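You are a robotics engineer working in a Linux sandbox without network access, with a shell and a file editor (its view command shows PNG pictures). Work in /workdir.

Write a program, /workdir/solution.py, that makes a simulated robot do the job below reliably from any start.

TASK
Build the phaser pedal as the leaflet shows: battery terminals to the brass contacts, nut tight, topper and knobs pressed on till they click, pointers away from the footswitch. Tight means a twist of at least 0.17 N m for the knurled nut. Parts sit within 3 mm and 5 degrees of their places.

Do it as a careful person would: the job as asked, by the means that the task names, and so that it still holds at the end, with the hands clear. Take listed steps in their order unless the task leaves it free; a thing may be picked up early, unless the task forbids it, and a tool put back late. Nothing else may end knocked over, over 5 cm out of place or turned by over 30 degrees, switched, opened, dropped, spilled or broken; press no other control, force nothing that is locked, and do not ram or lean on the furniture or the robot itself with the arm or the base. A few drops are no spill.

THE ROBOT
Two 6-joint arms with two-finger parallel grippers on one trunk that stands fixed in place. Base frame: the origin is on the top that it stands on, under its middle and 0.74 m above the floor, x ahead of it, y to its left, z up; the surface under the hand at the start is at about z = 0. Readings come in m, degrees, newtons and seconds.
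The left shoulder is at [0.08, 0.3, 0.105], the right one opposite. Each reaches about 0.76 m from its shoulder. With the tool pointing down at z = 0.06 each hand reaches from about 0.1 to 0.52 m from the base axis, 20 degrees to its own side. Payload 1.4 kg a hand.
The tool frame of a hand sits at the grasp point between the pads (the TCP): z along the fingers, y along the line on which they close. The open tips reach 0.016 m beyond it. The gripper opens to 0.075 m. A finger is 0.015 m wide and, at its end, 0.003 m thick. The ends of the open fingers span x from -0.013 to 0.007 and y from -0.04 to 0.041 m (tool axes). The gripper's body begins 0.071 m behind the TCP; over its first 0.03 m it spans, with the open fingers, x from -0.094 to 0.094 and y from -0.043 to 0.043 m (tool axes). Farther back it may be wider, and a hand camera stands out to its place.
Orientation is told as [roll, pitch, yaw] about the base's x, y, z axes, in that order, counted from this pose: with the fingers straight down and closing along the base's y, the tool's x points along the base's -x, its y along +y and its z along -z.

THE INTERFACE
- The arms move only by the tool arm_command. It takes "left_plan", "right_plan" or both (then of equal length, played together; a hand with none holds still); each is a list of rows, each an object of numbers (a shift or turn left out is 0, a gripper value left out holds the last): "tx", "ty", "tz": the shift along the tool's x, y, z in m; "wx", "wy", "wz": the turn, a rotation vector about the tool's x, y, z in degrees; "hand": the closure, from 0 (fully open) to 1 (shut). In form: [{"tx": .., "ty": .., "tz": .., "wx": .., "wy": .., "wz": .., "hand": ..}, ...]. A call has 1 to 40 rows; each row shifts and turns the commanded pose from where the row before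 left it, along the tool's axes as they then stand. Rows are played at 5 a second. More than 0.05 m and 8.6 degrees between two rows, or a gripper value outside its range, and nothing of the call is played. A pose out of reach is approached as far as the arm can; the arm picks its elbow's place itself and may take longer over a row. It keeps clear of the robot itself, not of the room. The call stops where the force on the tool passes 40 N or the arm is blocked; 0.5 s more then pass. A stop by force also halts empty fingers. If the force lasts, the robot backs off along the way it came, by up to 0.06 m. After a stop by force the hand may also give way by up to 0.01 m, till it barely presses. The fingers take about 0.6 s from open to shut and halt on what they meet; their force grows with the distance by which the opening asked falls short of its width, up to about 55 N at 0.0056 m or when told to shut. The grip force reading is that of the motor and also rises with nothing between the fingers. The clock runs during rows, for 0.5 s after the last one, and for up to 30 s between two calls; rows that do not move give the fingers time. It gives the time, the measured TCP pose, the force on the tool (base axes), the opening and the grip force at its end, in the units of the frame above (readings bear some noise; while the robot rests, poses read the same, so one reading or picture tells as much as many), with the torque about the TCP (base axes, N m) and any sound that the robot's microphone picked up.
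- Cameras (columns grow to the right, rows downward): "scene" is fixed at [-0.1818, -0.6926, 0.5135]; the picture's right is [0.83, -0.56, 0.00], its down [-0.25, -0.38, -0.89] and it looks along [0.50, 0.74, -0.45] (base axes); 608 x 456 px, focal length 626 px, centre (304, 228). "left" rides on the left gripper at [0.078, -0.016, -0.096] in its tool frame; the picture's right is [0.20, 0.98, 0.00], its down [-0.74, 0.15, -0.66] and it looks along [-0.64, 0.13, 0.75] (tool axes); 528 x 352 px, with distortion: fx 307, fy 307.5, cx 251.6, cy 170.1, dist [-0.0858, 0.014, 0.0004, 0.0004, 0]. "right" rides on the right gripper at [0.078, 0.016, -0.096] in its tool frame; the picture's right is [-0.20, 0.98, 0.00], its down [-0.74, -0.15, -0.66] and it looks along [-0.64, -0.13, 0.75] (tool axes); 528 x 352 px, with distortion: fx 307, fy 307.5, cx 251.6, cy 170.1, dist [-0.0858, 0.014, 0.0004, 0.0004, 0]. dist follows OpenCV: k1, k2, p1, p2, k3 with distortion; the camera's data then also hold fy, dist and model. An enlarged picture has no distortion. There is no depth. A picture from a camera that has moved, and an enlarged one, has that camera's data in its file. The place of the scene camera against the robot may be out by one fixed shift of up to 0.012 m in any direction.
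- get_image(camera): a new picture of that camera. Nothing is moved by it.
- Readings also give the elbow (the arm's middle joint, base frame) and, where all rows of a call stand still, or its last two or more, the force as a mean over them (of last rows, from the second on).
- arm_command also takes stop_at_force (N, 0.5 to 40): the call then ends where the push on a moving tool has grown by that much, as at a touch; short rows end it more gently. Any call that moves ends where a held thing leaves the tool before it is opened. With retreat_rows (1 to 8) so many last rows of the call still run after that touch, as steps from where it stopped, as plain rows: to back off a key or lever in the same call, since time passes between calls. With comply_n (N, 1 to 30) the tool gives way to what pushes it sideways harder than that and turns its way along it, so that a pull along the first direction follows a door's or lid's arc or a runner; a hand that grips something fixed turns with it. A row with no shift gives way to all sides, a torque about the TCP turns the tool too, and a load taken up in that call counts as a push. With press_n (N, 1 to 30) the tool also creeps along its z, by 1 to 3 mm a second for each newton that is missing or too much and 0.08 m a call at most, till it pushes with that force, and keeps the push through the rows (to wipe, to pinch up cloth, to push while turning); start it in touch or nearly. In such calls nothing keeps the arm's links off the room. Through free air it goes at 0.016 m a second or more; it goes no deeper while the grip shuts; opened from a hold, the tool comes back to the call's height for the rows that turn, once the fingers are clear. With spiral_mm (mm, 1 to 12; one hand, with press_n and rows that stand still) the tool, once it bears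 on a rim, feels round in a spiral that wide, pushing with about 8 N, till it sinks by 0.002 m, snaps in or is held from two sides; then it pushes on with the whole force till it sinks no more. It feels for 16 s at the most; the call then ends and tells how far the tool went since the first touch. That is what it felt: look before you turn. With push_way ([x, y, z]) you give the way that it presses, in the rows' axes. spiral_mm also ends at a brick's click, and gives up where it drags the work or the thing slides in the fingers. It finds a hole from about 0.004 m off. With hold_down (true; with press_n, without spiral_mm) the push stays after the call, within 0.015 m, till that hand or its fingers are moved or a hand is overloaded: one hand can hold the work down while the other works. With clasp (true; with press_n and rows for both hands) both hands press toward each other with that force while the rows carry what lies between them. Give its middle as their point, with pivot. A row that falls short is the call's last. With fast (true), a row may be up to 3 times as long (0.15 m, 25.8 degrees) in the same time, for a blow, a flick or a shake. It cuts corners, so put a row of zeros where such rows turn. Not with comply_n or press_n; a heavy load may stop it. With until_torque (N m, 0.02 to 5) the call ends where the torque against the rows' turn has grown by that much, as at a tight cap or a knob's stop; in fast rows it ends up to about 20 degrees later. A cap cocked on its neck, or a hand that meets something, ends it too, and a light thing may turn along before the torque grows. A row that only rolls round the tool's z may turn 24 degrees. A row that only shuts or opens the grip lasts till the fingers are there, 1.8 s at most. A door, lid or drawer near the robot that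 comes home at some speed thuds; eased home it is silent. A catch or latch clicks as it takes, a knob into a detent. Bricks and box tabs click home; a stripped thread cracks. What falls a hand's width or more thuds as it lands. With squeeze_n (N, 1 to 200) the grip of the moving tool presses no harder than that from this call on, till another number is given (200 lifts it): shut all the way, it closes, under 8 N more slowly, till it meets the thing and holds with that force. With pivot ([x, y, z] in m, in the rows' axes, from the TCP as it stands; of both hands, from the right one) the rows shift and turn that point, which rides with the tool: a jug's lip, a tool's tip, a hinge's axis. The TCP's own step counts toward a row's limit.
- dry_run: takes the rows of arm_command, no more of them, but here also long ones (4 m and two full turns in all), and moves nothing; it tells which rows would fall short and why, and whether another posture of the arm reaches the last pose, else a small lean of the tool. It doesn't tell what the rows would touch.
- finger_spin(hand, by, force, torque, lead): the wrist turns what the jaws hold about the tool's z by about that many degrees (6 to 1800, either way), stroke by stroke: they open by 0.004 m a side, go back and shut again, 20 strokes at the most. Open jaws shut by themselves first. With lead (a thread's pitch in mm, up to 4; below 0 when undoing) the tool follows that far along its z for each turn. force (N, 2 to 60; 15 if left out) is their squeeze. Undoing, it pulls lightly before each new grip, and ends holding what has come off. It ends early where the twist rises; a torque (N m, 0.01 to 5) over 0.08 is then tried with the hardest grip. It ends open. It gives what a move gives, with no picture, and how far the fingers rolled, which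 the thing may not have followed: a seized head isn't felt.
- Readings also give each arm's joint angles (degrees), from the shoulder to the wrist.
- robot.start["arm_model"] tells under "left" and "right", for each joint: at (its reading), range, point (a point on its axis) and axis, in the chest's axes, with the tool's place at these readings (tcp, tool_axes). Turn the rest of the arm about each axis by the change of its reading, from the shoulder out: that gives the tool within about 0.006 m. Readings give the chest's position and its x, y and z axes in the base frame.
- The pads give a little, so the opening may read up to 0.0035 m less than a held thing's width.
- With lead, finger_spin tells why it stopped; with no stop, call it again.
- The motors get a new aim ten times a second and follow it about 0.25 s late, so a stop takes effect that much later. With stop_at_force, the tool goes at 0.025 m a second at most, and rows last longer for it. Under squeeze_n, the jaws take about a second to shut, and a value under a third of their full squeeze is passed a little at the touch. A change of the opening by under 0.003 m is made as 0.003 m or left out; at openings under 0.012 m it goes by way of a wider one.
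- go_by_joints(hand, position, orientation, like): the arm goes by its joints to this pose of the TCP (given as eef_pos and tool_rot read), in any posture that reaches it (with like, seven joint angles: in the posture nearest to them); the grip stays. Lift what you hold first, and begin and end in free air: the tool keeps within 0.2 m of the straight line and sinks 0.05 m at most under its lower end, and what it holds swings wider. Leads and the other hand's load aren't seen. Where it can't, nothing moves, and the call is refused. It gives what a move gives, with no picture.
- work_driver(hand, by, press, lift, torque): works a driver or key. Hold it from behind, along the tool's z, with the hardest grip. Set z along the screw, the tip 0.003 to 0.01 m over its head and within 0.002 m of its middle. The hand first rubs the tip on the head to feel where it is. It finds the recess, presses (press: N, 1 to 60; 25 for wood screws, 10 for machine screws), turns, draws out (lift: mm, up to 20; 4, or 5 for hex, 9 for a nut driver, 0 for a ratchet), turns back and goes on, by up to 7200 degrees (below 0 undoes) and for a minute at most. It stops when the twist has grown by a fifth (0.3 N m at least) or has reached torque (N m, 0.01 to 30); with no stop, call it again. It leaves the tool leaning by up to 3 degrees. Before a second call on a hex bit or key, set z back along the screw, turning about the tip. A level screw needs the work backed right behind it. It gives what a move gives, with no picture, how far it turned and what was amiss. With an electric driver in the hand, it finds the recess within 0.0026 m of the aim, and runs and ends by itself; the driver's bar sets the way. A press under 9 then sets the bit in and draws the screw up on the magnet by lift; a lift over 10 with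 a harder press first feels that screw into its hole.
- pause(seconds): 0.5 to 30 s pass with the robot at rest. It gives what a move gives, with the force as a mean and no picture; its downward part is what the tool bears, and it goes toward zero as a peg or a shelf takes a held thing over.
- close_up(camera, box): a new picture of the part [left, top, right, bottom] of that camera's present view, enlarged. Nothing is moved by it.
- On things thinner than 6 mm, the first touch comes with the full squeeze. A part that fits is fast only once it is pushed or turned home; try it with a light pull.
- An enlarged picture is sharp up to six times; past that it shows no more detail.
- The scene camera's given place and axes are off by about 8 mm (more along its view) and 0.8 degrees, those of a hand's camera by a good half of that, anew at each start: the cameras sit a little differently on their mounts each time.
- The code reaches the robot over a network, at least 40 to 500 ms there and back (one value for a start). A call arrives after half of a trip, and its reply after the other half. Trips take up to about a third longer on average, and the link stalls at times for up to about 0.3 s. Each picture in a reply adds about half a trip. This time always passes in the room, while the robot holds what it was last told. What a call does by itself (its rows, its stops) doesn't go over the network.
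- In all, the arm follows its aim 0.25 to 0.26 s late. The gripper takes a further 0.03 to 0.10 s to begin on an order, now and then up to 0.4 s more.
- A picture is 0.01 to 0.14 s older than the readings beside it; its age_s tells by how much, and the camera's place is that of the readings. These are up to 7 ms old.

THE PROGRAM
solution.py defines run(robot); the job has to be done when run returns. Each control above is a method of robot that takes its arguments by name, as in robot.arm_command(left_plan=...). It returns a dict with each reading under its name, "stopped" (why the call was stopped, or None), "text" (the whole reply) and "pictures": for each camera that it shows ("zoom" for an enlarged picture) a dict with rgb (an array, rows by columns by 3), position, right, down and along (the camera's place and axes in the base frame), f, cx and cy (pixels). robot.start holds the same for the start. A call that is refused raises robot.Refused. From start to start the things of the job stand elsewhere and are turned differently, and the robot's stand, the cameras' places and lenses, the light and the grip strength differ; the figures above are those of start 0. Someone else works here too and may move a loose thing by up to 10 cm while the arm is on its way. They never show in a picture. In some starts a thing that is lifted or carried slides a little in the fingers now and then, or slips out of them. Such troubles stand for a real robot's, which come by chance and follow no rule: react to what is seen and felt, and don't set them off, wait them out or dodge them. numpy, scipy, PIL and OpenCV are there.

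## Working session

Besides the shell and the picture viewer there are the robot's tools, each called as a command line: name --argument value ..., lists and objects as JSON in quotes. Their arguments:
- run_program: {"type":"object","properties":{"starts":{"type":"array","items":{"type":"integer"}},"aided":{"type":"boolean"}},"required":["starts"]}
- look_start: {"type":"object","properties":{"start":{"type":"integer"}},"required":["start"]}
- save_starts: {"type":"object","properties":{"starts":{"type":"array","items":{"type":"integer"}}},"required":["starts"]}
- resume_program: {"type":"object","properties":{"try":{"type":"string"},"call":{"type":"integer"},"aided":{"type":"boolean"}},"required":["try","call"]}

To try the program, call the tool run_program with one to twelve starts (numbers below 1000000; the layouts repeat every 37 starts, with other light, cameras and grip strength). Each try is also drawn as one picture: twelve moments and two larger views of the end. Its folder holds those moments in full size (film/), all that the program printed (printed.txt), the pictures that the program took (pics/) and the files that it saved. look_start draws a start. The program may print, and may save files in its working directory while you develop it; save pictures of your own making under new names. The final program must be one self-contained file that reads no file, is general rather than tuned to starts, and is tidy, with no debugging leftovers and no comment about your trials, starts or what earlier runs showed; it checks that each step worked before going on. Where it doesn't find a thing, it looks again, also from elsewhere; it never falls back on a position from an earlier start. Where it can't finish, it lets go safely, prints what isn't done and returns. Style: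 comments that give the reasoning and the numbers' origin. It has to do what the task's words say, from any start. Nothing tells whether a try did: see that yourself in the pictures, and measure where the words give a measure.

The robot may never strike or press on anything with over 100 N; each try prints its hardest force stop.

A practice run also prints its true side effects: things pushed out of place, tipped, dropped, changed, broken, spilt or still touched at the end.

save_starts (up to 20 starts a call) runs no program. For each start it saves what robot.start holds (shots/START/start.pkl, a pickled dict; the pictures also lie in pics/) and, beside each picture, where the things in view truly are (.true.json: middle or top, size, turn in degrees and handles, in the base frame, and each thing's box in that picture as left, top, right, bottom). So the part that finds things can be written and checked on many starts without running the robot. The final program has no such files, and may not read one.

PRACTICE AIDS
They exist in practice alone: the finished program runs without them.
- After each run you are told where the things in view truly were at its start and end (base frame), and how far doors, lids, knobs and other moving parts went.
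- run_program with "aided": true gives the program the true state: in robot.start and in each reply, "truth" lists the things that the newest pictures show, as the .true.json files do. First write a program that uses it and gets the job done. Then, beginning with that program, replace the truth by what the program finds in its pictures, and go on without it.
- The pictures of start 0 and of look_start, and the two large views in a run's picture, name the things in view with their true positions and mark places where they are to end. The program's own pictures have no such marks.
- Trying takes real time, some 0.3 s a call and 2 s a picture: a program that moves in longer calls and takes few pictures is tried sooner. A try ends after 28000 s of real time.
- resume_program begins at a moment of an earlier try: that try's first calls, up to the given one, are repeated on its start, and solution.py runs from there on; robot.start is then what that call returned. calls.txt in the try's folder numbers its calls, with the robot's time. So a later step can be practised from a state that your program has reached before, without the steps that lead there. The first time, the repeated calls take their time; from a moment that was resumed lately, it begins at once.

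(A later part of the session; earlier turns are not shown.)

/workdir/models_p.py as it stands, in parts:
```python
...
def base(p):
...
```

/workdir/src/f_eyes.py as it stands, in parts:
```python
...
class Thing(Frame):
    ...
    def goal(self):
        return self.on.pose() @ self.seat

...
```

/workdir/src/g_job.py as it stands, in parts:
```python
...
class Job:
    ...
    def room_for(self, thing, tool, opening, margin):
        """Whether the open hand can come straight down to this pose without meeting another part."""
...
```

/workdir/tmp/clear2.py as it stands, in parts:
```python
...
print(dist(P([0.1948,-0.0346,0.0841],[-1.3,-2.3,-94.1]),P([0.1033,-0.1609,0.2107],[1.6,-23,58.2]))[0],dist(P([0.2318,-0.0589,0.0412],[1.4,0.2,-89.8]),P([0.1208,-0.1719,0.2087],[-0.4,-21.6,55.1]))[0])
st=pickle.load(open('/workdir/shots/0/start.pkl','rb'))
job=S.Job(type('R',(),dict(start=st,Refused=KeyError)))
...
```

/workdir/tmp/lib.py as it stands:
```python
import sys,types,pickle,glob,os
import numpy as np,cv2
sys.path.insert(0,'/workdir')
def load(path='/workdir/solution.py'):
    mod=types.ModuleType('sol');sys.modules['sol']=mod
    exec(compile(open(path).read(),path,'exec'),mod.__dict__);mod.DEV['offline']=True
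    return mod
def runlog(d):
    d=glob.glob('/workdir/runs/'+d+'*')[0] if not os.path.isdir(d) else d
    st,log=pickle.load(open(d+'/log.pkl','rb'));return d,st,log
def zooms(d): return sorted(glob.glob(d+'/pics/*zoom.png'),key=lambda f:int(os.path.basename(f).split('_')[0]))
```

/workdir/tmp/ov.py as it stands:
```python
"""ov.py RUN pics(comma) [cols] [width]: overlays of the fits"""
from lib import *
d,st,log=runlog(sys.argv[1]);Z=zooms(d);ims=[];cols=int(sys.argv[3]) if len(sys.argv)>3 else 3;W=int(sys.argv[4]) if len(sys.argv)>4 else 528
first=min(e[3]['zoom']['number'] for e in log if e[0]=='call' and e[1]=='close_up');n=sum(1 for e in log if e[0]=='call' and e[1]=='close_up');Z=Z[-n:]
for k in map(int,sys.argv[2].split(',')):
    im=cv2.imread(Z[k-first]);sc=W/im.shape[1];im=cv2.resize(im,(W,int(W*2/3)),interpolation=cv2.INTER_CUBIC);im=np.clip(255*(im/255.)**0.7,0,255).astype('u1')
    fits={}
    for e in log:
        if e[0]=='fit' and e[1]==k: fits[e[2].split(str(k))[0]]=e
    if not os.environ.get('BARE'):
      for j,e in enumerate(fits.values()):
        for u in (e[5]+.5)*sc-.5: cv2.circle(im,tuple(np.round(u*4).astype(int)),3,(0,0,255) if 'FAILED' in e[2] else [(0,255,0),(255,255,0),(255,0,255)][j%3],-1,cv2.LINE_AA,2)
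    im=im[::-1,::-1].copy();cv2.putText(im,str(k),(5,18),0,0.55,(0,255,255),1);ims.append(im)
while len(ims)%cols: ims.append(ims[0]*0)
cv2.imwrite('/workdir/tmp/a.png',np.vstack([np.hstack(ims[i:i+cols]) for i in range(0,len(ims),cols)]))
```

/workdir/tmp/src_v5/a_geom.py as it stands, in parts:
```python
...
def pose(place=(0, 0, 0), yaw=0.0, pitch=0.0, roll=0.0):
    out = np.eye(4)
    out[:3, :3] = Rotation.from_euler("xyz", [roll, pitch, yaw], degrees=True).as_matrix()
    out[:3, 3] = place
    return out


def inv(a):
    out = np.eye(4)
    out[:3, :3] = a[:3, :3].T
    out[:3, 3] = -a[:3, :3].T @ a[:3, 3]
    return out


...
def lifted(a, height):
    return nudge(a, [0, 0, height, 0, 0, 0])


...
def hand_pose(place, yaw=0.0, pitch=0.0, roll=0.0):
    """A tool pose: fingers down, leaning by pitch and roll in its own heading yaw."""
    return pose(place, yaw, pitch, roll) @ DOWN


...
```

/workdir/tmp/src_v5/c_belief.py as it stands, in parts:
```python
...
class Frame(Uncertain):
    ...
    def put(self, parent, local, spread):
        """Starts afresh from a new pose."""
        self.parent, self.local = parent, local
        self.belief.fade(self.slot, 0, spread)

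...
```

```bash
cd /workdir; grep -n -E "grip batt|held batt|watch batt|lowered batt|caught|standby|TROUBLE|done|set down" runs/038_start157/trace.txt | cut -c1-200 | head -80; cd tmp; python3 ov.py 038_start157 89,90,97,98 2 700
```

```text
25: 21  30.2   standby 380 -28 12 20 [  57.25 -185.81  175.42]
81: 57  69.6   standby 380 -28 12 20 [  57.54 -185.3   175.38]
87: 60  71.1  done first jack [ 0.46  0.07  0.25 -0.86 -0.34  0.02]
88: 60  71.1 CHECKPOINT done first jack at call 60
89: 60  71.1   standby 380 -28 12 20 [  57.76 -185.1   175.42]
146: 98 118.0   standby 380 -28 12 20 [  57.63 -185.57  175.42]
152:101 119.5  done second jack [ 0.63  0.54  0.25  0.59 -0.89 -0.08]
153:101 119.5 CHECKPOINT done second jack at call 101
154:101 119.5   standby 380 -28 12 20 [  57.99 -185.11  175.41]
156:102 119.5   grip battery -90 0 14
175:115 133.3   held battery: [-0.9   0.18 -0.13  0.08 -0.11  0.55]
177:116 137.8   TROUBLE the battery slipped out of the fingers
187:124 148.1   standby 380 -28 12 20 [  57.47 -184.89  175.44]
189:126 155.7   grip battery -90 15 10
211:139 168.6   held battery: [ 0.62 -0.59  0.42  0.17 -0.39 -1.34]
218:142 171.5   watch battery: miss [ 0.08  1.33 77.26  1.01  0.61 -0.56] doubt [0.14 0.15 0.14 0.17 0.24 0.18]
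223:145 174.6   watch battery: miss [-0.13 -1.69 19.3  -0.44 -0.12  0.19] doubt [0.07 0.07 0.08 0.14 0.18 0.13]
229:148 176.8   watch battery: miss [ 0.12 -1.02 12.48 -0.45 -0.12  0.37] doubt [0.05 0.07 0.07 0.12 0.15 0.11]
234:151 179.1   watch battery: miss [ 0.89 -1.92 10.4  -0.63 -0.21  0.14] doubt [0.05 0.06 0.07 0.11 0.13 0.1 ]
241:154 181.3   watch battery: miss [ 0.87 -1.92 10.41 -0.77 -0.16  0.19] doubt [0.05 0.06 0.07 0.11 0.12 0.1 ]
246:157 183.6   watch battery: miss [ 1.3  -0.98  9.78 -0.11 -0.13 -0.22] doubt [0.05 0.06 0.07 0.11 0.12 0.09]
247:158 186.8   lowered battery to 0.0: [ 2.76 -2.01  6.22 -0.1  -0.7  -0.14] F 5.4
252:160 186.8   watch battery: miss [ 3.63 -1.54  6.39 -0.54 -1.18  0.07] doubt [0.07 0.08 0.07 0.18 0.22 0.17]
253:160 186.8  battery caught at [ 3.63 -1.54  6.39 -0.54 -1.18  0.07]
258:163 189.1   watch battery: miss [-0.24  3.29 14.8   0.8   0.12 -0.01] doubt [0.06 0.07 0.08 0.14 0.16 0.13]
263:166 191.3   watch battery: miss [-0.15  0.66 18.5   0.36  0.12 -0.09] doubt [0.06 0.06 0.07 0.13 0.14 0.11]
268:169 193.5   watch battery: miss [-0.09  0.79 12.18  0.05  0.   -0.14] doubt [0.05 0.07 0.08 0.12 0.13 0.1 ]
269:170 196.8   lowered battery to 0.0: [ 2.39 -3.75  6.26 -1.03 -0.76 -0.22] F 3.1
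274:172 196.8   watch battery: miss [ 2.94 -3.35  6.33 -0.92 -0.96 -0.04] doubt [0.07 0.08 0.07 0.17 0.22 0.17]
275:172 196.8  battery caught at [ 2.94 -3.35  6.33 -0.92 -0.96 -0.04]
280:175 199.2   watch battery: miss [-0.72 -0.04 17.31  0.08  0.12 -0.19] doubt [0.06 0.07 0.08 0.14 0.16 0.13]
285:178 201.4   watch battery: miss [-0.56  0.35 19.56  0.3   0.02 -0.19] doubt [0.06 0.06 0.07 0.12 0.14 0.11]
290:181 203.5   watch battery: miss [-0.4  -1.02 11.59 -0.43  0.07 -0.04] doubt [0.05 0.06 0.07 0.12 0.13 0.1 ]
295:184 205.7   watch battery: miss [-0.04 -0.76 11.34 -0.33  0.08 -0.05] doubt [0.05 0.06 0.07 0.11 0.12 0.1 ]
296:185 208.9   lowered battery to 0.0: [ 1.5  -4.56  5.58 -1.02 -0.4  -0.11] F 4.7
301:187 208.9   watch battery: miss [ 2.1  -4.14  5.87 -0.72 -0.63 -0.12] doubt [0.07 0.08 0.08 0.17 0.23 0.17]
302:187 208.9  battery caught at [ 2.1  -4.14  5.87 -0.72 -0.63 -0.12]
307:190 211.3   watch battery: miss [-0.41  0.51 12.28  0.16  0.27 -0.1 ] doubt [0.06 0.07 0.08 0.14 0.17 0.13]
308:191 215.1   lowered battery to 0.0: [ 1.95 -4.02  5.78 -0.93 -0.5   0.02] F 2.4
313:193 215.1   watch battery: miss [ 2.27 -3.79  6.17 -1.   -0.78 -0.07] doubt [0.07 0.08 0.07 0.17 0.22 0.16]
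314:193 215.1  battery caught at [ 2.27 -3.79  6.17 -1.   -0.78 -0.07]
319:196 217.4   watch battery: miss [-1.26  0.3  16.71  0.16  0.37 -0.09] doubt [0.06 0.07 0.08 0.14 0.16 0.13]
325:199 219.6   watch battery: miss [ 0.01 -0.74 20.27  0.16 -0.11  0.29] doubt [0.06 0.06 0.07 0.12 0.14 0.11]
330:202 221.8   watch battery: miss [-1.05  0.23 13.27 -0.05  0.17  0.04] doubt [0.05 0.06 0.08 0.12 0.13 0.1 ]
335:205 224.0   watch battery: miss [ 0.17 -0.81 10.8  -0.34 -0.03 -0.03] doubt [0.05 0.06 0.07 0.11 0.12 0.1 ]
336:206 227.0   lowered battery to 0.0: [ 1.69 -4.09  6.17 -0.83 -0.51 -0.08] F 3.3
341:208 227.0   watch battery: miss [ 2.28 -3.27  6.18 -0.57 -0.6  -0.04] doubt [0.07 0.08 0.07 0.17 0.23 0.17]
342:208 227.0  battery caught at [ 2.28 -3.27  6.18 -0.57 -0.6  -0.04]
347:211 229.4   watch battery: miss [ 0.05 -1.62 14.41 -0.22  0.24 -0.03] doubt [0.06 0.07 0.07 0.14 0.16 0.13]
352:214 231.5   watch battery: miss [ 0.13 -0.8  18.61  0.06  0.14 -0.1 ] doubt [0.06 0.06 0.07 0.12 0.14 0.11]
357:217 233.7   watch battery: miss [-0.   -0.76 13.81 -0.18  0.06 -0.08] doubt [0.05 0.06 0.07 0.12 0.13 0.1 ]
362:220 235.9   watch battery: miss [ 0.33 -1.21 10.08 -0.48 -0.03 -0.11] doubt [0.05 0.06 0.07 0.11 0.12 0.1 ]
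367:223 238.1   watch battery: miss [ 0.67 -0.6  12.51 -0.05 -0.16 -0.06] doubt [0.05 0.06 0.07 0.11 0.11 0.09]
368:224 241.2   lowered battery to 0.0: [ 1.69 -4.33  6.07 -0.93 -0.55 -0.05] F 3.0
373:226 241.2   watch battery: miss [ 2.01 -4.42  5.68 -0.89 -0.72 -0.14] doubt [0.07 0.09 0.08 0.18 0.22 0.17]
374:226 241.2  battery caught at [ 2.01 -4.42  5.68 -0.89 -0.72 -0.14]
376:228 243.7   set down battery at [363.32 205.43   5.64] t0 y9 lean 15
378:235 256.8   TROUBLE the battery will not go into its seat
387:245 267.9   standby 380 -28 12 20 [  57.77 -184.46  175.42]
389:247 275.1   grip battery -90 0 14
406:258 286.4   held battery: [ 0.19  0.01 -1.3   0.13 -0.06  0.02]
412:261 291.0   watch battery: miss [-0.87  0.1  77.47 -2.2  -0.63 -0.07] doubt [0.14 0.14 0.15 0.16 0.19 0.15]
417:264 294.0   watch battery: miss [-1.07  2.09 19.73 -0.02  0.14 -0.17] doubt [0.06 0.06 0.09 0.15 0.16 0.12]
422:267 296.1   watch battery: miss [-0.75  1.19 11.03  0.01  0.3  -0.12] doubt [0.05 0.06 0.08 0.13 0.14 0.11]
427:270 298.3   watch battery: miss [-0.15 -0.94  9.57 -0.29  0.16 -0.11] doubt [0.05 0.06 0.08 0.12 0.13 0.1 ]
432:273 300.4   watch battery: miss [-0.45 -1.8   9.6  -0.33 -0.04  0.32] doubt [0.05 0.05 0.08 0.12 0.12 0.1 ]
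437:276 302.6   watch battery: miss [-0.93 -0.35  8.   -0.03  0.13  0.07] doubt [0.05 0.05 0.08 0.11 0.12 0.09]
438:277 305.5   lowered battery to 0.0: [ 0.17 -0.4   0.71 -0.11 -0.06  0.07] F 0.8
443:280 307.0   watch battery: miss [-0.52 -0.27  0.68 -0.28 -0.41  0.04] doubt [0.14 0.21 0.32 0.31 0.43 0.25]
445:282 310.3   standby 380 -28 12 20 [  56.96 -185.06  175.54]
451:285 311.9   watch battery: miss [-0.11 -0.28  0.07 -0.42 -1.29  0.22] doubt [0.07 0.08 0.09 0.22 0.2  0.15]
452:285 311.9  done battery [-0.11 -0.28  0.07 -0.42 -1.29  0.22]
453:285 311.9 CHECKPOINT done battery at call 285
454:285 311.9   standby 380 -28 12 20 [  57.11 -184.94  175.57]
493:312 342.8   standby 380 -28 12 20 [  57.38 -184.63  175.61]
499:315 344.3  done circuit board [-0.44 -0.19  0.05  0.23 -0.17  0.39]
500:315 344.3 CHECKPOINT done circuit board at call 315
501:315 344.3   standby 430 -28 12 -20 [ 48.65 140.99 200.4 ]
561:353 388.5   standby 430 -28 12 0 [ 45.75 137.06 201.57]
568:356 390.0  done shell [-0.13  0.16 -0.09 -0.07 -0.28  0.14]
```

View /workdir/tmp/a.png

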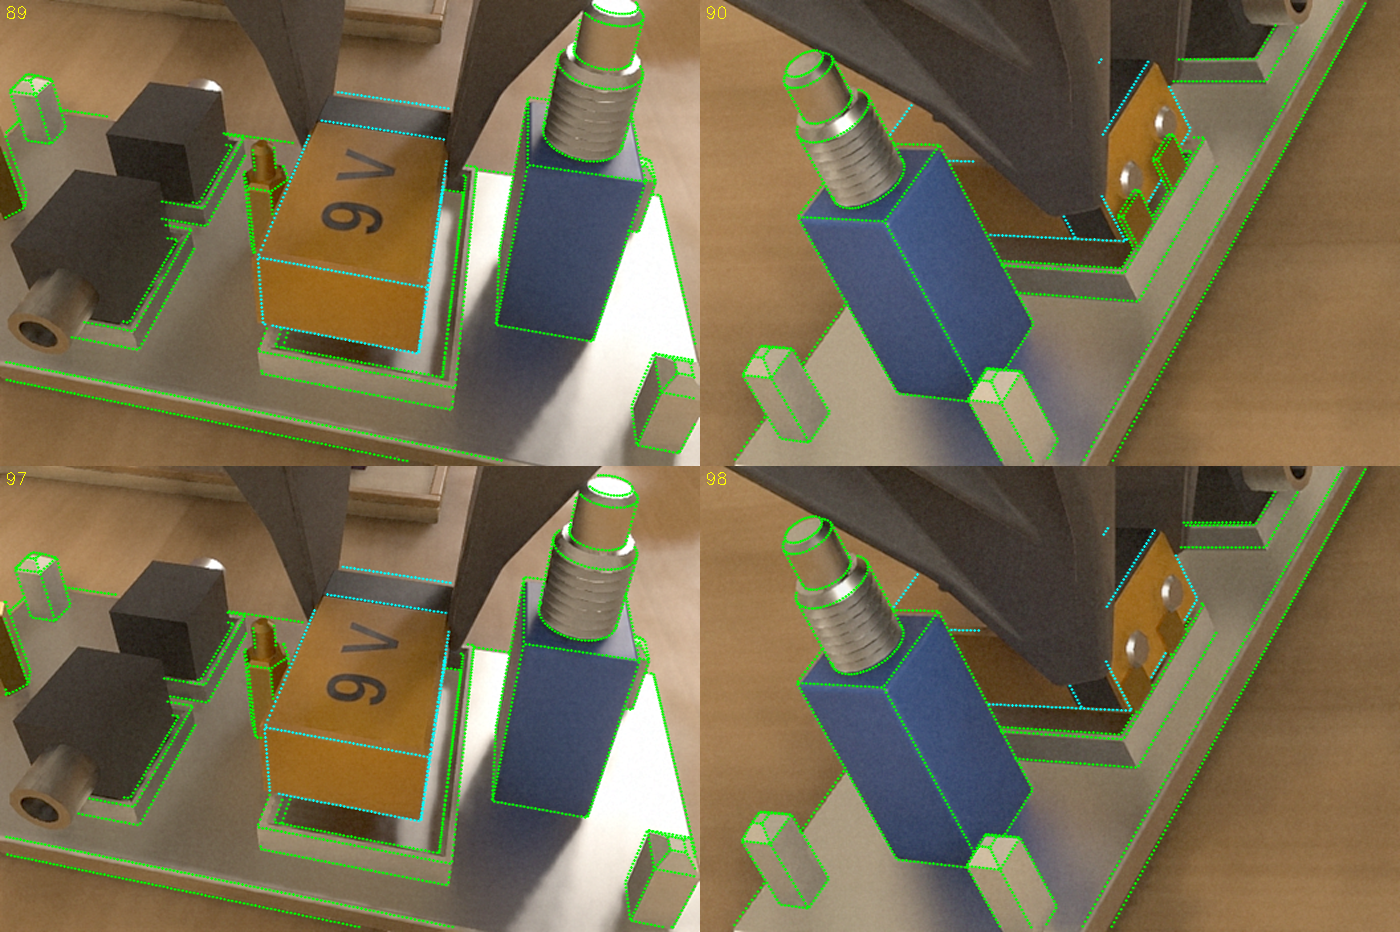

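```bash
cd /workdir; cat tmp/lib.py | head -40; sed -n 1,200p tmp/mock2.py
```

```text
import sys,types,pickle,glob,os
import numpy as np,cv2
sys.path.insert(0,'/workdir')
def load(path='/workdir/solution.py'):
    mod=types.ModuleType('sol');sys.modules['sol']=mod
    exec(compile(open(path).read(),path,'exec'),mod.__dict__);mod.DEV['offline']=True
    return mod
def runlog(d):
    d=glob.glob('/workdir/runs/'+d+'*')[0] if not os.path.isdir(d) else d
    st,log=pickle.load(open(d+'/log.pkl','rb'));return d,st,log
def zooms(d): return sorted(glob.glob(d+'/pics/*zoom.png'),key=lambda f:int(os.path.basename(f).split('_')[0]))
"""kinematic mock without pictures: things are put at their true places; checks reach, rows and time"""
import pickle,numpy as np,os,sys,json,glob
os.chdir('/tmp')
M={'__name__':'sol'};import types;mod=types.ModuleType('sol');sys.modules['sol']=mod;M=mod.__dict__
exec(compile(open('/workdir/solution.py').read(),'solution.py','exec'),M);Rotation=M['Rotation'];M['DEV']['offline']=True
M['Arm'].PLAY=np.zeros(6);M['Arm'].STIFFNESS=M['Arm'].STIFFNESS*1e4;NM=M['NM'];pose=M['pose']
LAY={}
for l in open('/workdir/tmp/layouts.txt'):
    if l[0].isdigit(): k=int(l.split()[0]);LAY[k]=[]
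    else:
        n=l.split('[')[0].strip()
        if n in NM: LAY[k].append((NM[n],eval(l[l.index('['):l.index(']')+1]),float(l.split()[-1])))
class Mock:
    Refused=KeyError
    def __init__(s,k):
        s.start=pickle.load(open(f'/workdir/shots/{k}/start.pkl','rb'));s.T={};s.st=dict(s.start,text='')
        for h in('left','right'):
            r=s.start[h+'_tool_rot'];s.T[h]=M['hand_pose'](1000*np.array(s.start[h+'_eef_pos']),r[2],r[1],r[0])
        s.t=0;s.w=0;s.pics=0
    def dry_run(s,**k): return dict(text='every row is in reach',stopped=None)
    def arm_command(s,**k):
        for h in s.T:
            assert len(k.get(h+'_plan',[]))<=40
            for r in k.get(h+'_plan',[]):
                t=np.array([r[a] for a in('tx','ty','tz')]);w=np.array([r[a] for a in('wx','wy','wz')])
                F=3 if k.get('fast') else 1;assert np.linalg.norm(t)<.05*F and np.linalg.norm(w)<8.6*F,(t,w)
                D=np.eye(4);D[:3,3]=t*1000;D[:3,:3]=Rotation.from_rotvec(w,degrees=True).as_matrix();s.T[h]=s.T[h]@D;s.t+=.2
                if 'hand' in r: s.st[h+'_gripper_width']=max(0.075*(1-r['hand']),s.w/1000 if r['hand']==1 else 0)
            s.st[h+'_eef_pos']=s.T[h][:3,3]/1000;s.st[h+'_tool_rot']=Rotation.from_matrix((s.T[h]@M['DOWN'])[:3,:3]).as_euler('xyz',degrees=True)
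            if h+'_plan' in k:
                a=s.job.arms[h=='right'];q=np.zeros(7);q[a.JOINTS]=a.solve(s.T[h],a.q)[0];s.st[h+'_joint angles']=q;s.st[h+'_force']=[0,0,0]
        s.t+=.8;s.st['time_s']=s.t
        p=getattr(s,'part',None);s.st['text']='heard: snap'
        s.st['right_moment']=[0,0,max(0,0.5-p.miss()[2])*2 if p is not None and p.kind is M['NUT'] else 0]
        return dict(s.st)
for k in map(int,sys.argv[2:]) if sys.argv[2:] else range(20):
    m=Mock(k);M['DEV']['level']=int(sys.argv[1]);job=m.job=M['Job'](M['Recorder'](m))
    L=LAY[k];out=[]
    for t in job.eyes.things:
        n=t.name.split()[-1];c=[x for x in L if x[0]==n]
        if not c: continue
        L.remove(c[0]);t.put(None,pose((c[0][1][0]*1000,c[0][1][1]*1000,t.kind.stands[0]),c[0][2]+(0 if n in('nut','topper') else 90)),np.ones(6));t.found=True;t.home=t.pose()
    def look(arm,*th,**kw): m.t+=.45;m.pics+=1;return [True]*len(th)
    job.eyes.look=look;job.look_round=lambda *a:[True]
    try: job.survey()
    except M['Trouble'] as e: print(k,'survey',e);continue
    def stay_hook(): pass
    for p in job.parts:
        if not p.found or not p.on.found: continue
        m.w=p.kind.holds[0][1]
        try:
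            G=job.grip_for(p);g=G.tool
            out.append(p.name[:5]+' %d/%d'%tuple(np.round(Rotation.from_matrix((g@M['DOWN'])[:3,:3]).as_euler('xyz',degrees=True)[[2,1]]))+'/%d'%G.spare)
            m.part=p;job.fit(p)
        except M['Trouble'] as e: out.append(str(e));p.arm.load=None
    print(k,round(m.t),m.pics,' | '.join(out))
```

```bash
cd /workdir/tmp; cat > room.py <<'E'
from lib import *
S=load()
class R: 
    start=pickle.load(open('/workdir/shots/0/start.pkl','rb'))
job=S.Job(R)
job.base.put(None,S.pose((260,-30,1.5)),np.ones(6));job.base.found=True;job.base.home=job.base.pose()
for p in job.parts:
    k=p.kind
    for hi,(hold,width) in enumerate(k.holds):
      for turn in (k.turns if len(k.turns)<4 else (0,90,180,-90)):
        out=[]
        for lean in range(-10,31,5):
            tips=hold+7.6*abs(np.sin(np.radians(lean)))*S.UP
            leave=S.lifted(p.goal(),k.rest)@S.hand_pose(tips,turn,-lean)@S.pose((0,0,-S.TIP))
            r=[]
            for op in (width,width+8):
                ms=[m for m in np.arange(-4,5.1,0.5) if job.room_for(p,leave,op,m)]
                r.append(max(ms) if ms else -9)
            out.append('%d:%.1f/%.1f'%(lean,*r))
        print(p.name[:8],hi,turn,' '.join(out))
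    p.put(job.base,S.inv(job.base.pose())@p.goal(),np.ones(6));p.found=True
    if p.name=='nut': break
E
python3 room.py
```

```text
first ja 0 -90 -10:3.5/2.0 -5:3.0/2.0 0:3.0/1.5 5:3.0/1.5 10:3.0/1.5 15:3.0/1.5 20:3.0/1.5 25:3.0/1.5 30:3.0/1.5
first ja 0 90 -10:3.5/2.0 -5:3.0/2.0 0:3.0/1.5 5:3.0/1.5 10:3.0/1.5 15:3.0/1.5 20:3.0/1.5 25:3.0/1.5 30:3.0/1.5
second j 0 -90 -10:3.5/2.0 -5:3.0/2.0 0:3.0/1.5 5:3.0/1.5 10:3.0/1.5 15:3.0/1.5 20:3.0/1.5 25:3.0/1.5 30:3.0/1.5
second j 0 90 -10:1.5/2.0 -5:2.5/2.0 0:3.0/1.5 5:3.0/1.5 10:3.0/1.5 15:3.0/1.5 20:3.0/1.5 25:3.0/1.5 30:3.0/1.5
battery 0 -90 -10:2.0/1.0 -5:2.0/1.0 0:1.5/-0.5 5:-0.5/-1.5 10:-1.5/-3.5 15:-1.5/-9.0 20:-1.5/-9.0 25:-1.5/-9.0 30:-1.0/-4.0
circuit  0 0 -10:2.5/3.0 -5:2.5/3.0 0:2.5/3.0 5:2.0/3.0 10:2.0/3.0 15:1.5/3.0 20:1.5/3.0 25:1.0/3.0 30:1.0/2.0
circuit  0 180 -10:1.5/3.0 -5:2.0/3.0 0:2.5/3.0 5:3.5/3.5 10:4.5/4.5 15:5.0/5.0 20:5.0/5.0 25:5.0/5.0 30:5.0/5.0
circuit  1 0 -10:5.0/5.0 -5:5.0/5.0 0:5.0/5.0 5:5.0/5.0 10:5.0/5.0 15:5.0/5.0 20:5.0/5.0 25:5.0/5.0 30:5.0/5.0
circuit  1 180 -10:5.0/5.0 -5:5.0/5.0 0:5.0/5.0 5:5.0/5.0 10:5.0/5.0 15:5.0/5.0 20:5.0/5.0 25:5.0/5.0 30:5.0/5.0
shell 0 0 -10:5.0/5.0 -5:5.0/5.0 0:4.0/5.0 5:3.5/5.0 10:3.5/5.0 15:3.5/5.0 20:3.5/5.0 25:4.0/5.0 30:4.0/5.0
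shell 0 180 -10:5.0/5.0 -5:5.0/5.0 0:5.0/5.0 5:5.0/5.0 10:5.0/5.0 15:5.0/5.0 20:5.0/5.0 25:5.0/5.0 30:5.0/5.0
nut 0 0 -10:3.5/5.0 -5:3.5/5.0 0:3.5/5.0 5:3.5/5.0 10:3.5/5.0 15:3.5/5.0 20:3.5/5.0 25:3.5/5.0 30:3.5/5.0
nut 0 90 -10:3.5/5.0 -5:3.5/5.0 0:3.5/5.0 5:3.5/5.0 10:3.5/5.0 15:3.5/5.0 20:3.5/5.0 25:3.5/5.0 30:3.5/5.0
nut 0 180 -10:3.5/5.0 -5:3.5/5.0 0:3.5/5.0 5:3.5/5.0 10:3.5/5.0 15:3.5/5.0 20:3.5/5.0 25:3.5/5.0 30:3.5/5.0
nut 0 -90 -10:3.5/5.0 -5:3.5/5.0 0:3.5/5.0 5:3.5/5.0 10:3.5/5.0 15:3.5/5.0 20:3.5/5.0 25:3.5/5.0 30:3.5/5.0
```

```bash
cd /workdir; grep -n -E "grip |shift|set down|TROUBLE|found|dry .*short" runs/038_start161/trace.txt | cut -c1-230 | head -70
```

```text
2:  3   3.0    found circuit board l2 0.48/0.78 at [211.05 195.88  12.04] 11.0
3:  4   3.0    found battery l3 0.58/0.79 at [298.94 244.44   5.12] 10.8
4:  5   3.0    found first jack l4 0.46/0.72 at [176.23 267.45   4.93] 10.3
5:  6   3.0    found second jack l5 0.50/0.76 at [230.84 276.87   4.61] 10.0
7:  9  13.3    found base l7 0.46/0.75 at [220.59  -8.14   1.49] -5.4
15: 14  21.5    found nut r10 0.54/0.83 at [ 179.43 -195.12    4.42] 0.9
16: 15  21.5    found topper r11 0.63/0.86 at [ 209.33 -238.6     6.03] 0.8
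17: 16  21.5    found black knob r12 0.54/0.79 at [ 298.83 -193.49    5.78] 0.7
18: 17  21.5    found red knob r13 0.56/0.79 at [ 269.28 -238.06    6.06] 0.7
19: 19  21.5    found cream knob r15 0.54/0.77 at [ 238.79 -194.53    5.98] 0.9
29: 22  28.3    found shell r17 0.60/0.85 at [ 237.64 -139.04    5.17] 0.3
32: 24  33.5   grip first jack -90 0 14
45: 29  40.2   TROUBLE the first jack is no longer where it was
55: 40  51.9    found first jack l25 0.54/0.80 at [200.15 252.31   7.06] 8.1
57: 42  56.9    dry left hand would fall short: row 1, 2, 3, 4 (row 1: the arm would meet the robot's body; short by 0.029 m and 27.0 degrees; another posture of the arm reaches the last pose)
58: 43  56.9    dry left hand would fall short: row 1, 2, 3, 4 (row 1: the arm would meet the robot's body; short by 0.029 m and 27.0 degrees; another posture of the arm reaches the last pose)
59: 44  56.9    dry left hand would fall short: row 1, 2, 3, 4, 5 (row 1: the arm would meet the robot's body; short by 0.017 m and 16.0 degrees; another posture of the arm reaches the last pose)
60: 45  56.9    dry left hand would fall short: row 1, 2, 3, 4, 5 (row 1: the arm would meet the robot's body; short by 0.017 m and 16.0 degrees; another posture of the arm reaches the last pose)
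61: 46  56.9    dry left hand would fall short: row 1, 2, 3, 4, 5 (row 1: the arm would meet the robot's body; short by 0.017 m and 16.0 degrees; another posture of the arm reaches the last pose)
62: 47  56.9    dry left hand would fall short: row 1, 2, 3, 4 (row 1: the arm would meet the robot's body; short by 0.029 m and 27.0 degrees; another posture of the arm reaches the last pose)
63: 48  56.9    dry left hand would fall short: row 1, 2, 3, 4, 5 (row 1: the arm would meet the robot's body; short by 0.017 m and 16.0 degrees; another posture of the arm reaches the last pose)
64: 49  56.9    dry left hand would fall short: row 1, 2, 3, 4, 5 (row 1: the arm would meet the robot's body; short by 0.017 m and 18.0 degrees; another posture of the arm reaches the last pose)
65: 50  56.9    dry left hand would fall short: row 1, 2, 3, 4, 5 (row 1: the arm would meet the robot's body; short by 0.017 m and 16.0 degrees; another posture of the arm reaches the last pose)
66: 51  56.9    dry left hand would fall short: row 1, 2, 3, 4 (row 1: the arm would meet the robot's body; short by 0.029 m and 27.0 degrees; another posture of the arm reaches the last pose)
67: 52  56.9    dry left hand would fall short: row 1, 2, 3, 4, 5 (row 1: the arm would meet the robot's body; short by 0.017 m and 18.0 degrees; another posture of the arm reaches the last pose)
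68: 53  56.9    dry left hand would fall short: row 1, 2, 3, 4, 5 (row 1: the arm would meet the robot's body; short by 0.017 m and 18.0 degrees; another posture of the arm reaches the last pose)
69: 54  56.9    dry left hand would fall short: row 1, 2, 3, 4, 5 (row 1: the arm would meet the robot's body; short by 0.017 m and 16.0 degrees; another posture of the arm reaches the last pose)
70: 55  56.9    dry left hand would fall short: row 1, 2, 3, 4, 5 (row 1: the arm would meet the robot's body; short by 0.017 m and 16.0 degrees; another posture of the arm reaches the last pose)
71: 56  56.9    dry left hand would fall short: row 1, 2, 3, 4, 5 (row 1: the arm would meet the robot's body; short by 0.017 m and 18.0 degrees; another posture of the arm reaches the last pose)
72: 57  56.9    dry left hand would fall short: row 1, 2, 3, 4, 5, 6 (row 1: the arm would meet the robot's body; short by 0.011 m and 13.0 degrees; another posture of the arm reaches the last pose)
73: 58  56.9    dry left hand would fall short: row 1, 2, 3, 4, 5 (row 1: the arm would meet the robot's body; short by 0.017 m and 18.0 degrees; another posture of the arm reaches the last pose)
74: 59  56.9    dry left hand would fall short: row 1, 2, 3, 4, 5 (row 1: the arm would meet the robot's body; short by 0.017 m and 16.0 degrees; another posture of the arm reaches the last pose)
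75: 60  56.9    dry left hand would fall short: row 1, 2, 3, 4, 5, 6 (row 1: the arm would meet the robot's body; short by 0.011 m and 13.0 degrees; another posture of the arm reaches the last pose)
76: 61  56.9    dry left hand would fall short: row 1, 2, 3, 4, 5, 6 (row 1: the arm would meet the robot's body; short by 0.012 m and 14.0 degrees; another posture of the arm reaches the last pose)
77: 62  56.9    dry left hand would fall short: row 1, 2, 3, 4, 5 (row 1: the arm would meet the robot's body; short by 0.017 m and 18.0 degrees; another posture of the arm reaches the last pose)
78: 63  56.9    dry left hand would fall short: row 1, 2, 3, 4, 5 (row 1: the arm would meet the robot's body; short by 0.017 m and 18.0 degrees; another posture of the arm reaches the last pose)
79: 64  56.9    dry left hand would fall short: row 1, 2, 3, 4, 5, 6 (row 1: the arm would meet the robot's body; short by 0.012 m and 14.0 degrees; another posture of the arm reaches the last pose)
80: 65  56.9    dry left hand would fall short: row 1, 2, 3, 4, 5, 6 (row 1: the arm would meet the robot's body; short by 0.011 m and 13.0 degrees; another posture of the arm reaches the last pose)
81: 66  56.9    dry left hand would fall short: row 1, 2, 3, 4, 5 (row 1: the arm would meet the robot's body; short by 0.017 m and 18.0 degrees; another posture of the arm reaches the last pose)
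82: 67  56.9    dry left hand would fall short: row 1, 2, 3, 4, 5, 6 (row 1: the arm would meet the robot's body; short by 0.012 m and 14.0 degrees; another posture of the arm reaches the last pose)
83: 68  56.9    dry left hand would fall short: row 1, 2, 3, 4, 5, 6 (row 1: the arm would meet the robot's body; short by 0.011 m and 13.0 degrees; another posture of the arm reaches the last pose)
84: 69  56.9    dry left hand would fall short: row 1, 2, 3, 4, 5, 6 (row 1: the arm would meet the robot's body; short by 0.012 m and 14.0 degrees; another posture of the arm reaches the last pose)
86: 73  65.9    dry left hand would fall short: row 2 (row 2: the arm would meet the robot's body; short by 0.019 m and 2.0 degrees; no clear posture reaches the last pose from here; it does with the tool turned by [3.0, 15.0, -1.
88: 74  65.9   shift first jack by left w26.7 leans 0 0 landing 0
108: 86  75.3   set down first jack at [176.23 267.45   4.93] t0 y10 lean 0
118:101  91.0    found fallen first jack l34 0.50/0.81 at [176.47 268.2    7.3 ] t0 y10.2
122:107 101.4    dry left hand would fall short: row 2 (row 2: the arm would meet the robot's body; short by 0.019 m and 2.0 degrees; no clear posture reaches the last pose from here; it does with the tool turned by [3.0, 15.0, -1
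124:108 101.4   shift first jack by left w26.7 leans 0 0 landing 0
140:118 110.8    dry left hand would fall short: row 1 (row 1: the arm would meet the robot's body; short by 0.002 m and 9.0 degrees; no clear posture reaches the last pose from here; it does with the tool turned by [3.0, 15.0, -1
142:119 110.8   set down first jack at [176.24 271.75   6.08] t0 y0 lean 0
152:134 126.9    found fallen first jack l42 0.53/0.83 at [177.04 272.28   7.5 ] t0 y0.8
156:140 137.9    dry left hand would fall short: row 2 (row 2: the arm would meet the robot's body; short by 0.019 m and 2.0 degrees; no clear posture reaches the last pose from here; it does with the tool turned by [3.0, 15.0, -1
158:141 137.9   shift first jack by left w26.7 leans 0 0 landing 0
176:153 148.3    dry left hand would fall short: row 1 (row 1: the arm would meet the robot's body; short by 0.003 m and 10.0 degrees; no clear posture reaches the last pose from here; it does with the tool turned by [3.0, 15.0, -
178:154 148.3   set down first jack at [176.27 271.76   6.06] t0 y-0 lean 0
188:169 164.5    found fallen first jack l51 0.54/0.81 at [177.4  272.79   7.36] t0 y-0.2
192:175 175.1    dry left hand would fall short: row 2 (row 2: the arm would meet the robot's body; short by 0.018 m and 2.0 degrees; no clear posture reaches the last pose from here; it does with the tool turned by [3.0, 15.0, -1
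194:176 175.1   shift first jack by left w26.7 leans 0 0 landing 0
210:186 183.9    dry left hand would fall short: row 1 (row 1: the arm would meet the robot's body; short by 0.002 m and 10.0 degrees; no clear posture reaches the last pose from here; it does with the tool turned by [3.0, 15.0, -
212:187 183.9   set down first jack at [176.29 271.68   6.17] t1 y0 lean 0
222:202 199.8    found fallen first jack l59 0.54/0.82 at [176.6  272.16   7.71] t1 y0.8
226:208 210.6    dry left hand would fall short: row 2 (row 2: the arm would meet the robot's body; short by 0.019 m and 2.0 degrees; no clear posture reaches the last pose from here; it does with the tool turned by [3.0, 15.0, -1
228:209 210.6   shift first jack by left w26.7 leans 1 0 landing 0
246:221 221.2    dry left hand would fall short: row 1 (row 1: the arm would meet the robot's body; short by 0.002 m and 9.0 degrees; no clear posture reaches the last pose from here; it does with the tool turned by [3.0, 15.0, -1
248:222 221.2   set down first jack at [176.2  271.72   6.1 ] t1 y0 lean 0
258:237 237.3    found fallen first jack l68 0.57/0.82 at [175.53 272.54   7.61] t1 y0.5
262:243 247.7    dry left hand would fall short: row 2 (row 2: the arm would meet the robot's body; short by 0.018 m and 2.0 degrees; no clear posture reaches the last pose from here; it does with the tool turned by [3.0, 15.0, -1
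264:244 247.7   shift first jack by left w26.7 leans 1 0 landing 0
280:254 256.2    dry left hand would fall short: row 1 (row 1: the arm would meet the robot's body; short by 0.001 m and 9.0 degrees; no clear posture reaches the last pose from here; it does with the tool turned by [3.0, 15.0, -1
282:255 256.2   set down first jack at [176.19 271.71   6.14] t1 y1 lean 0
```

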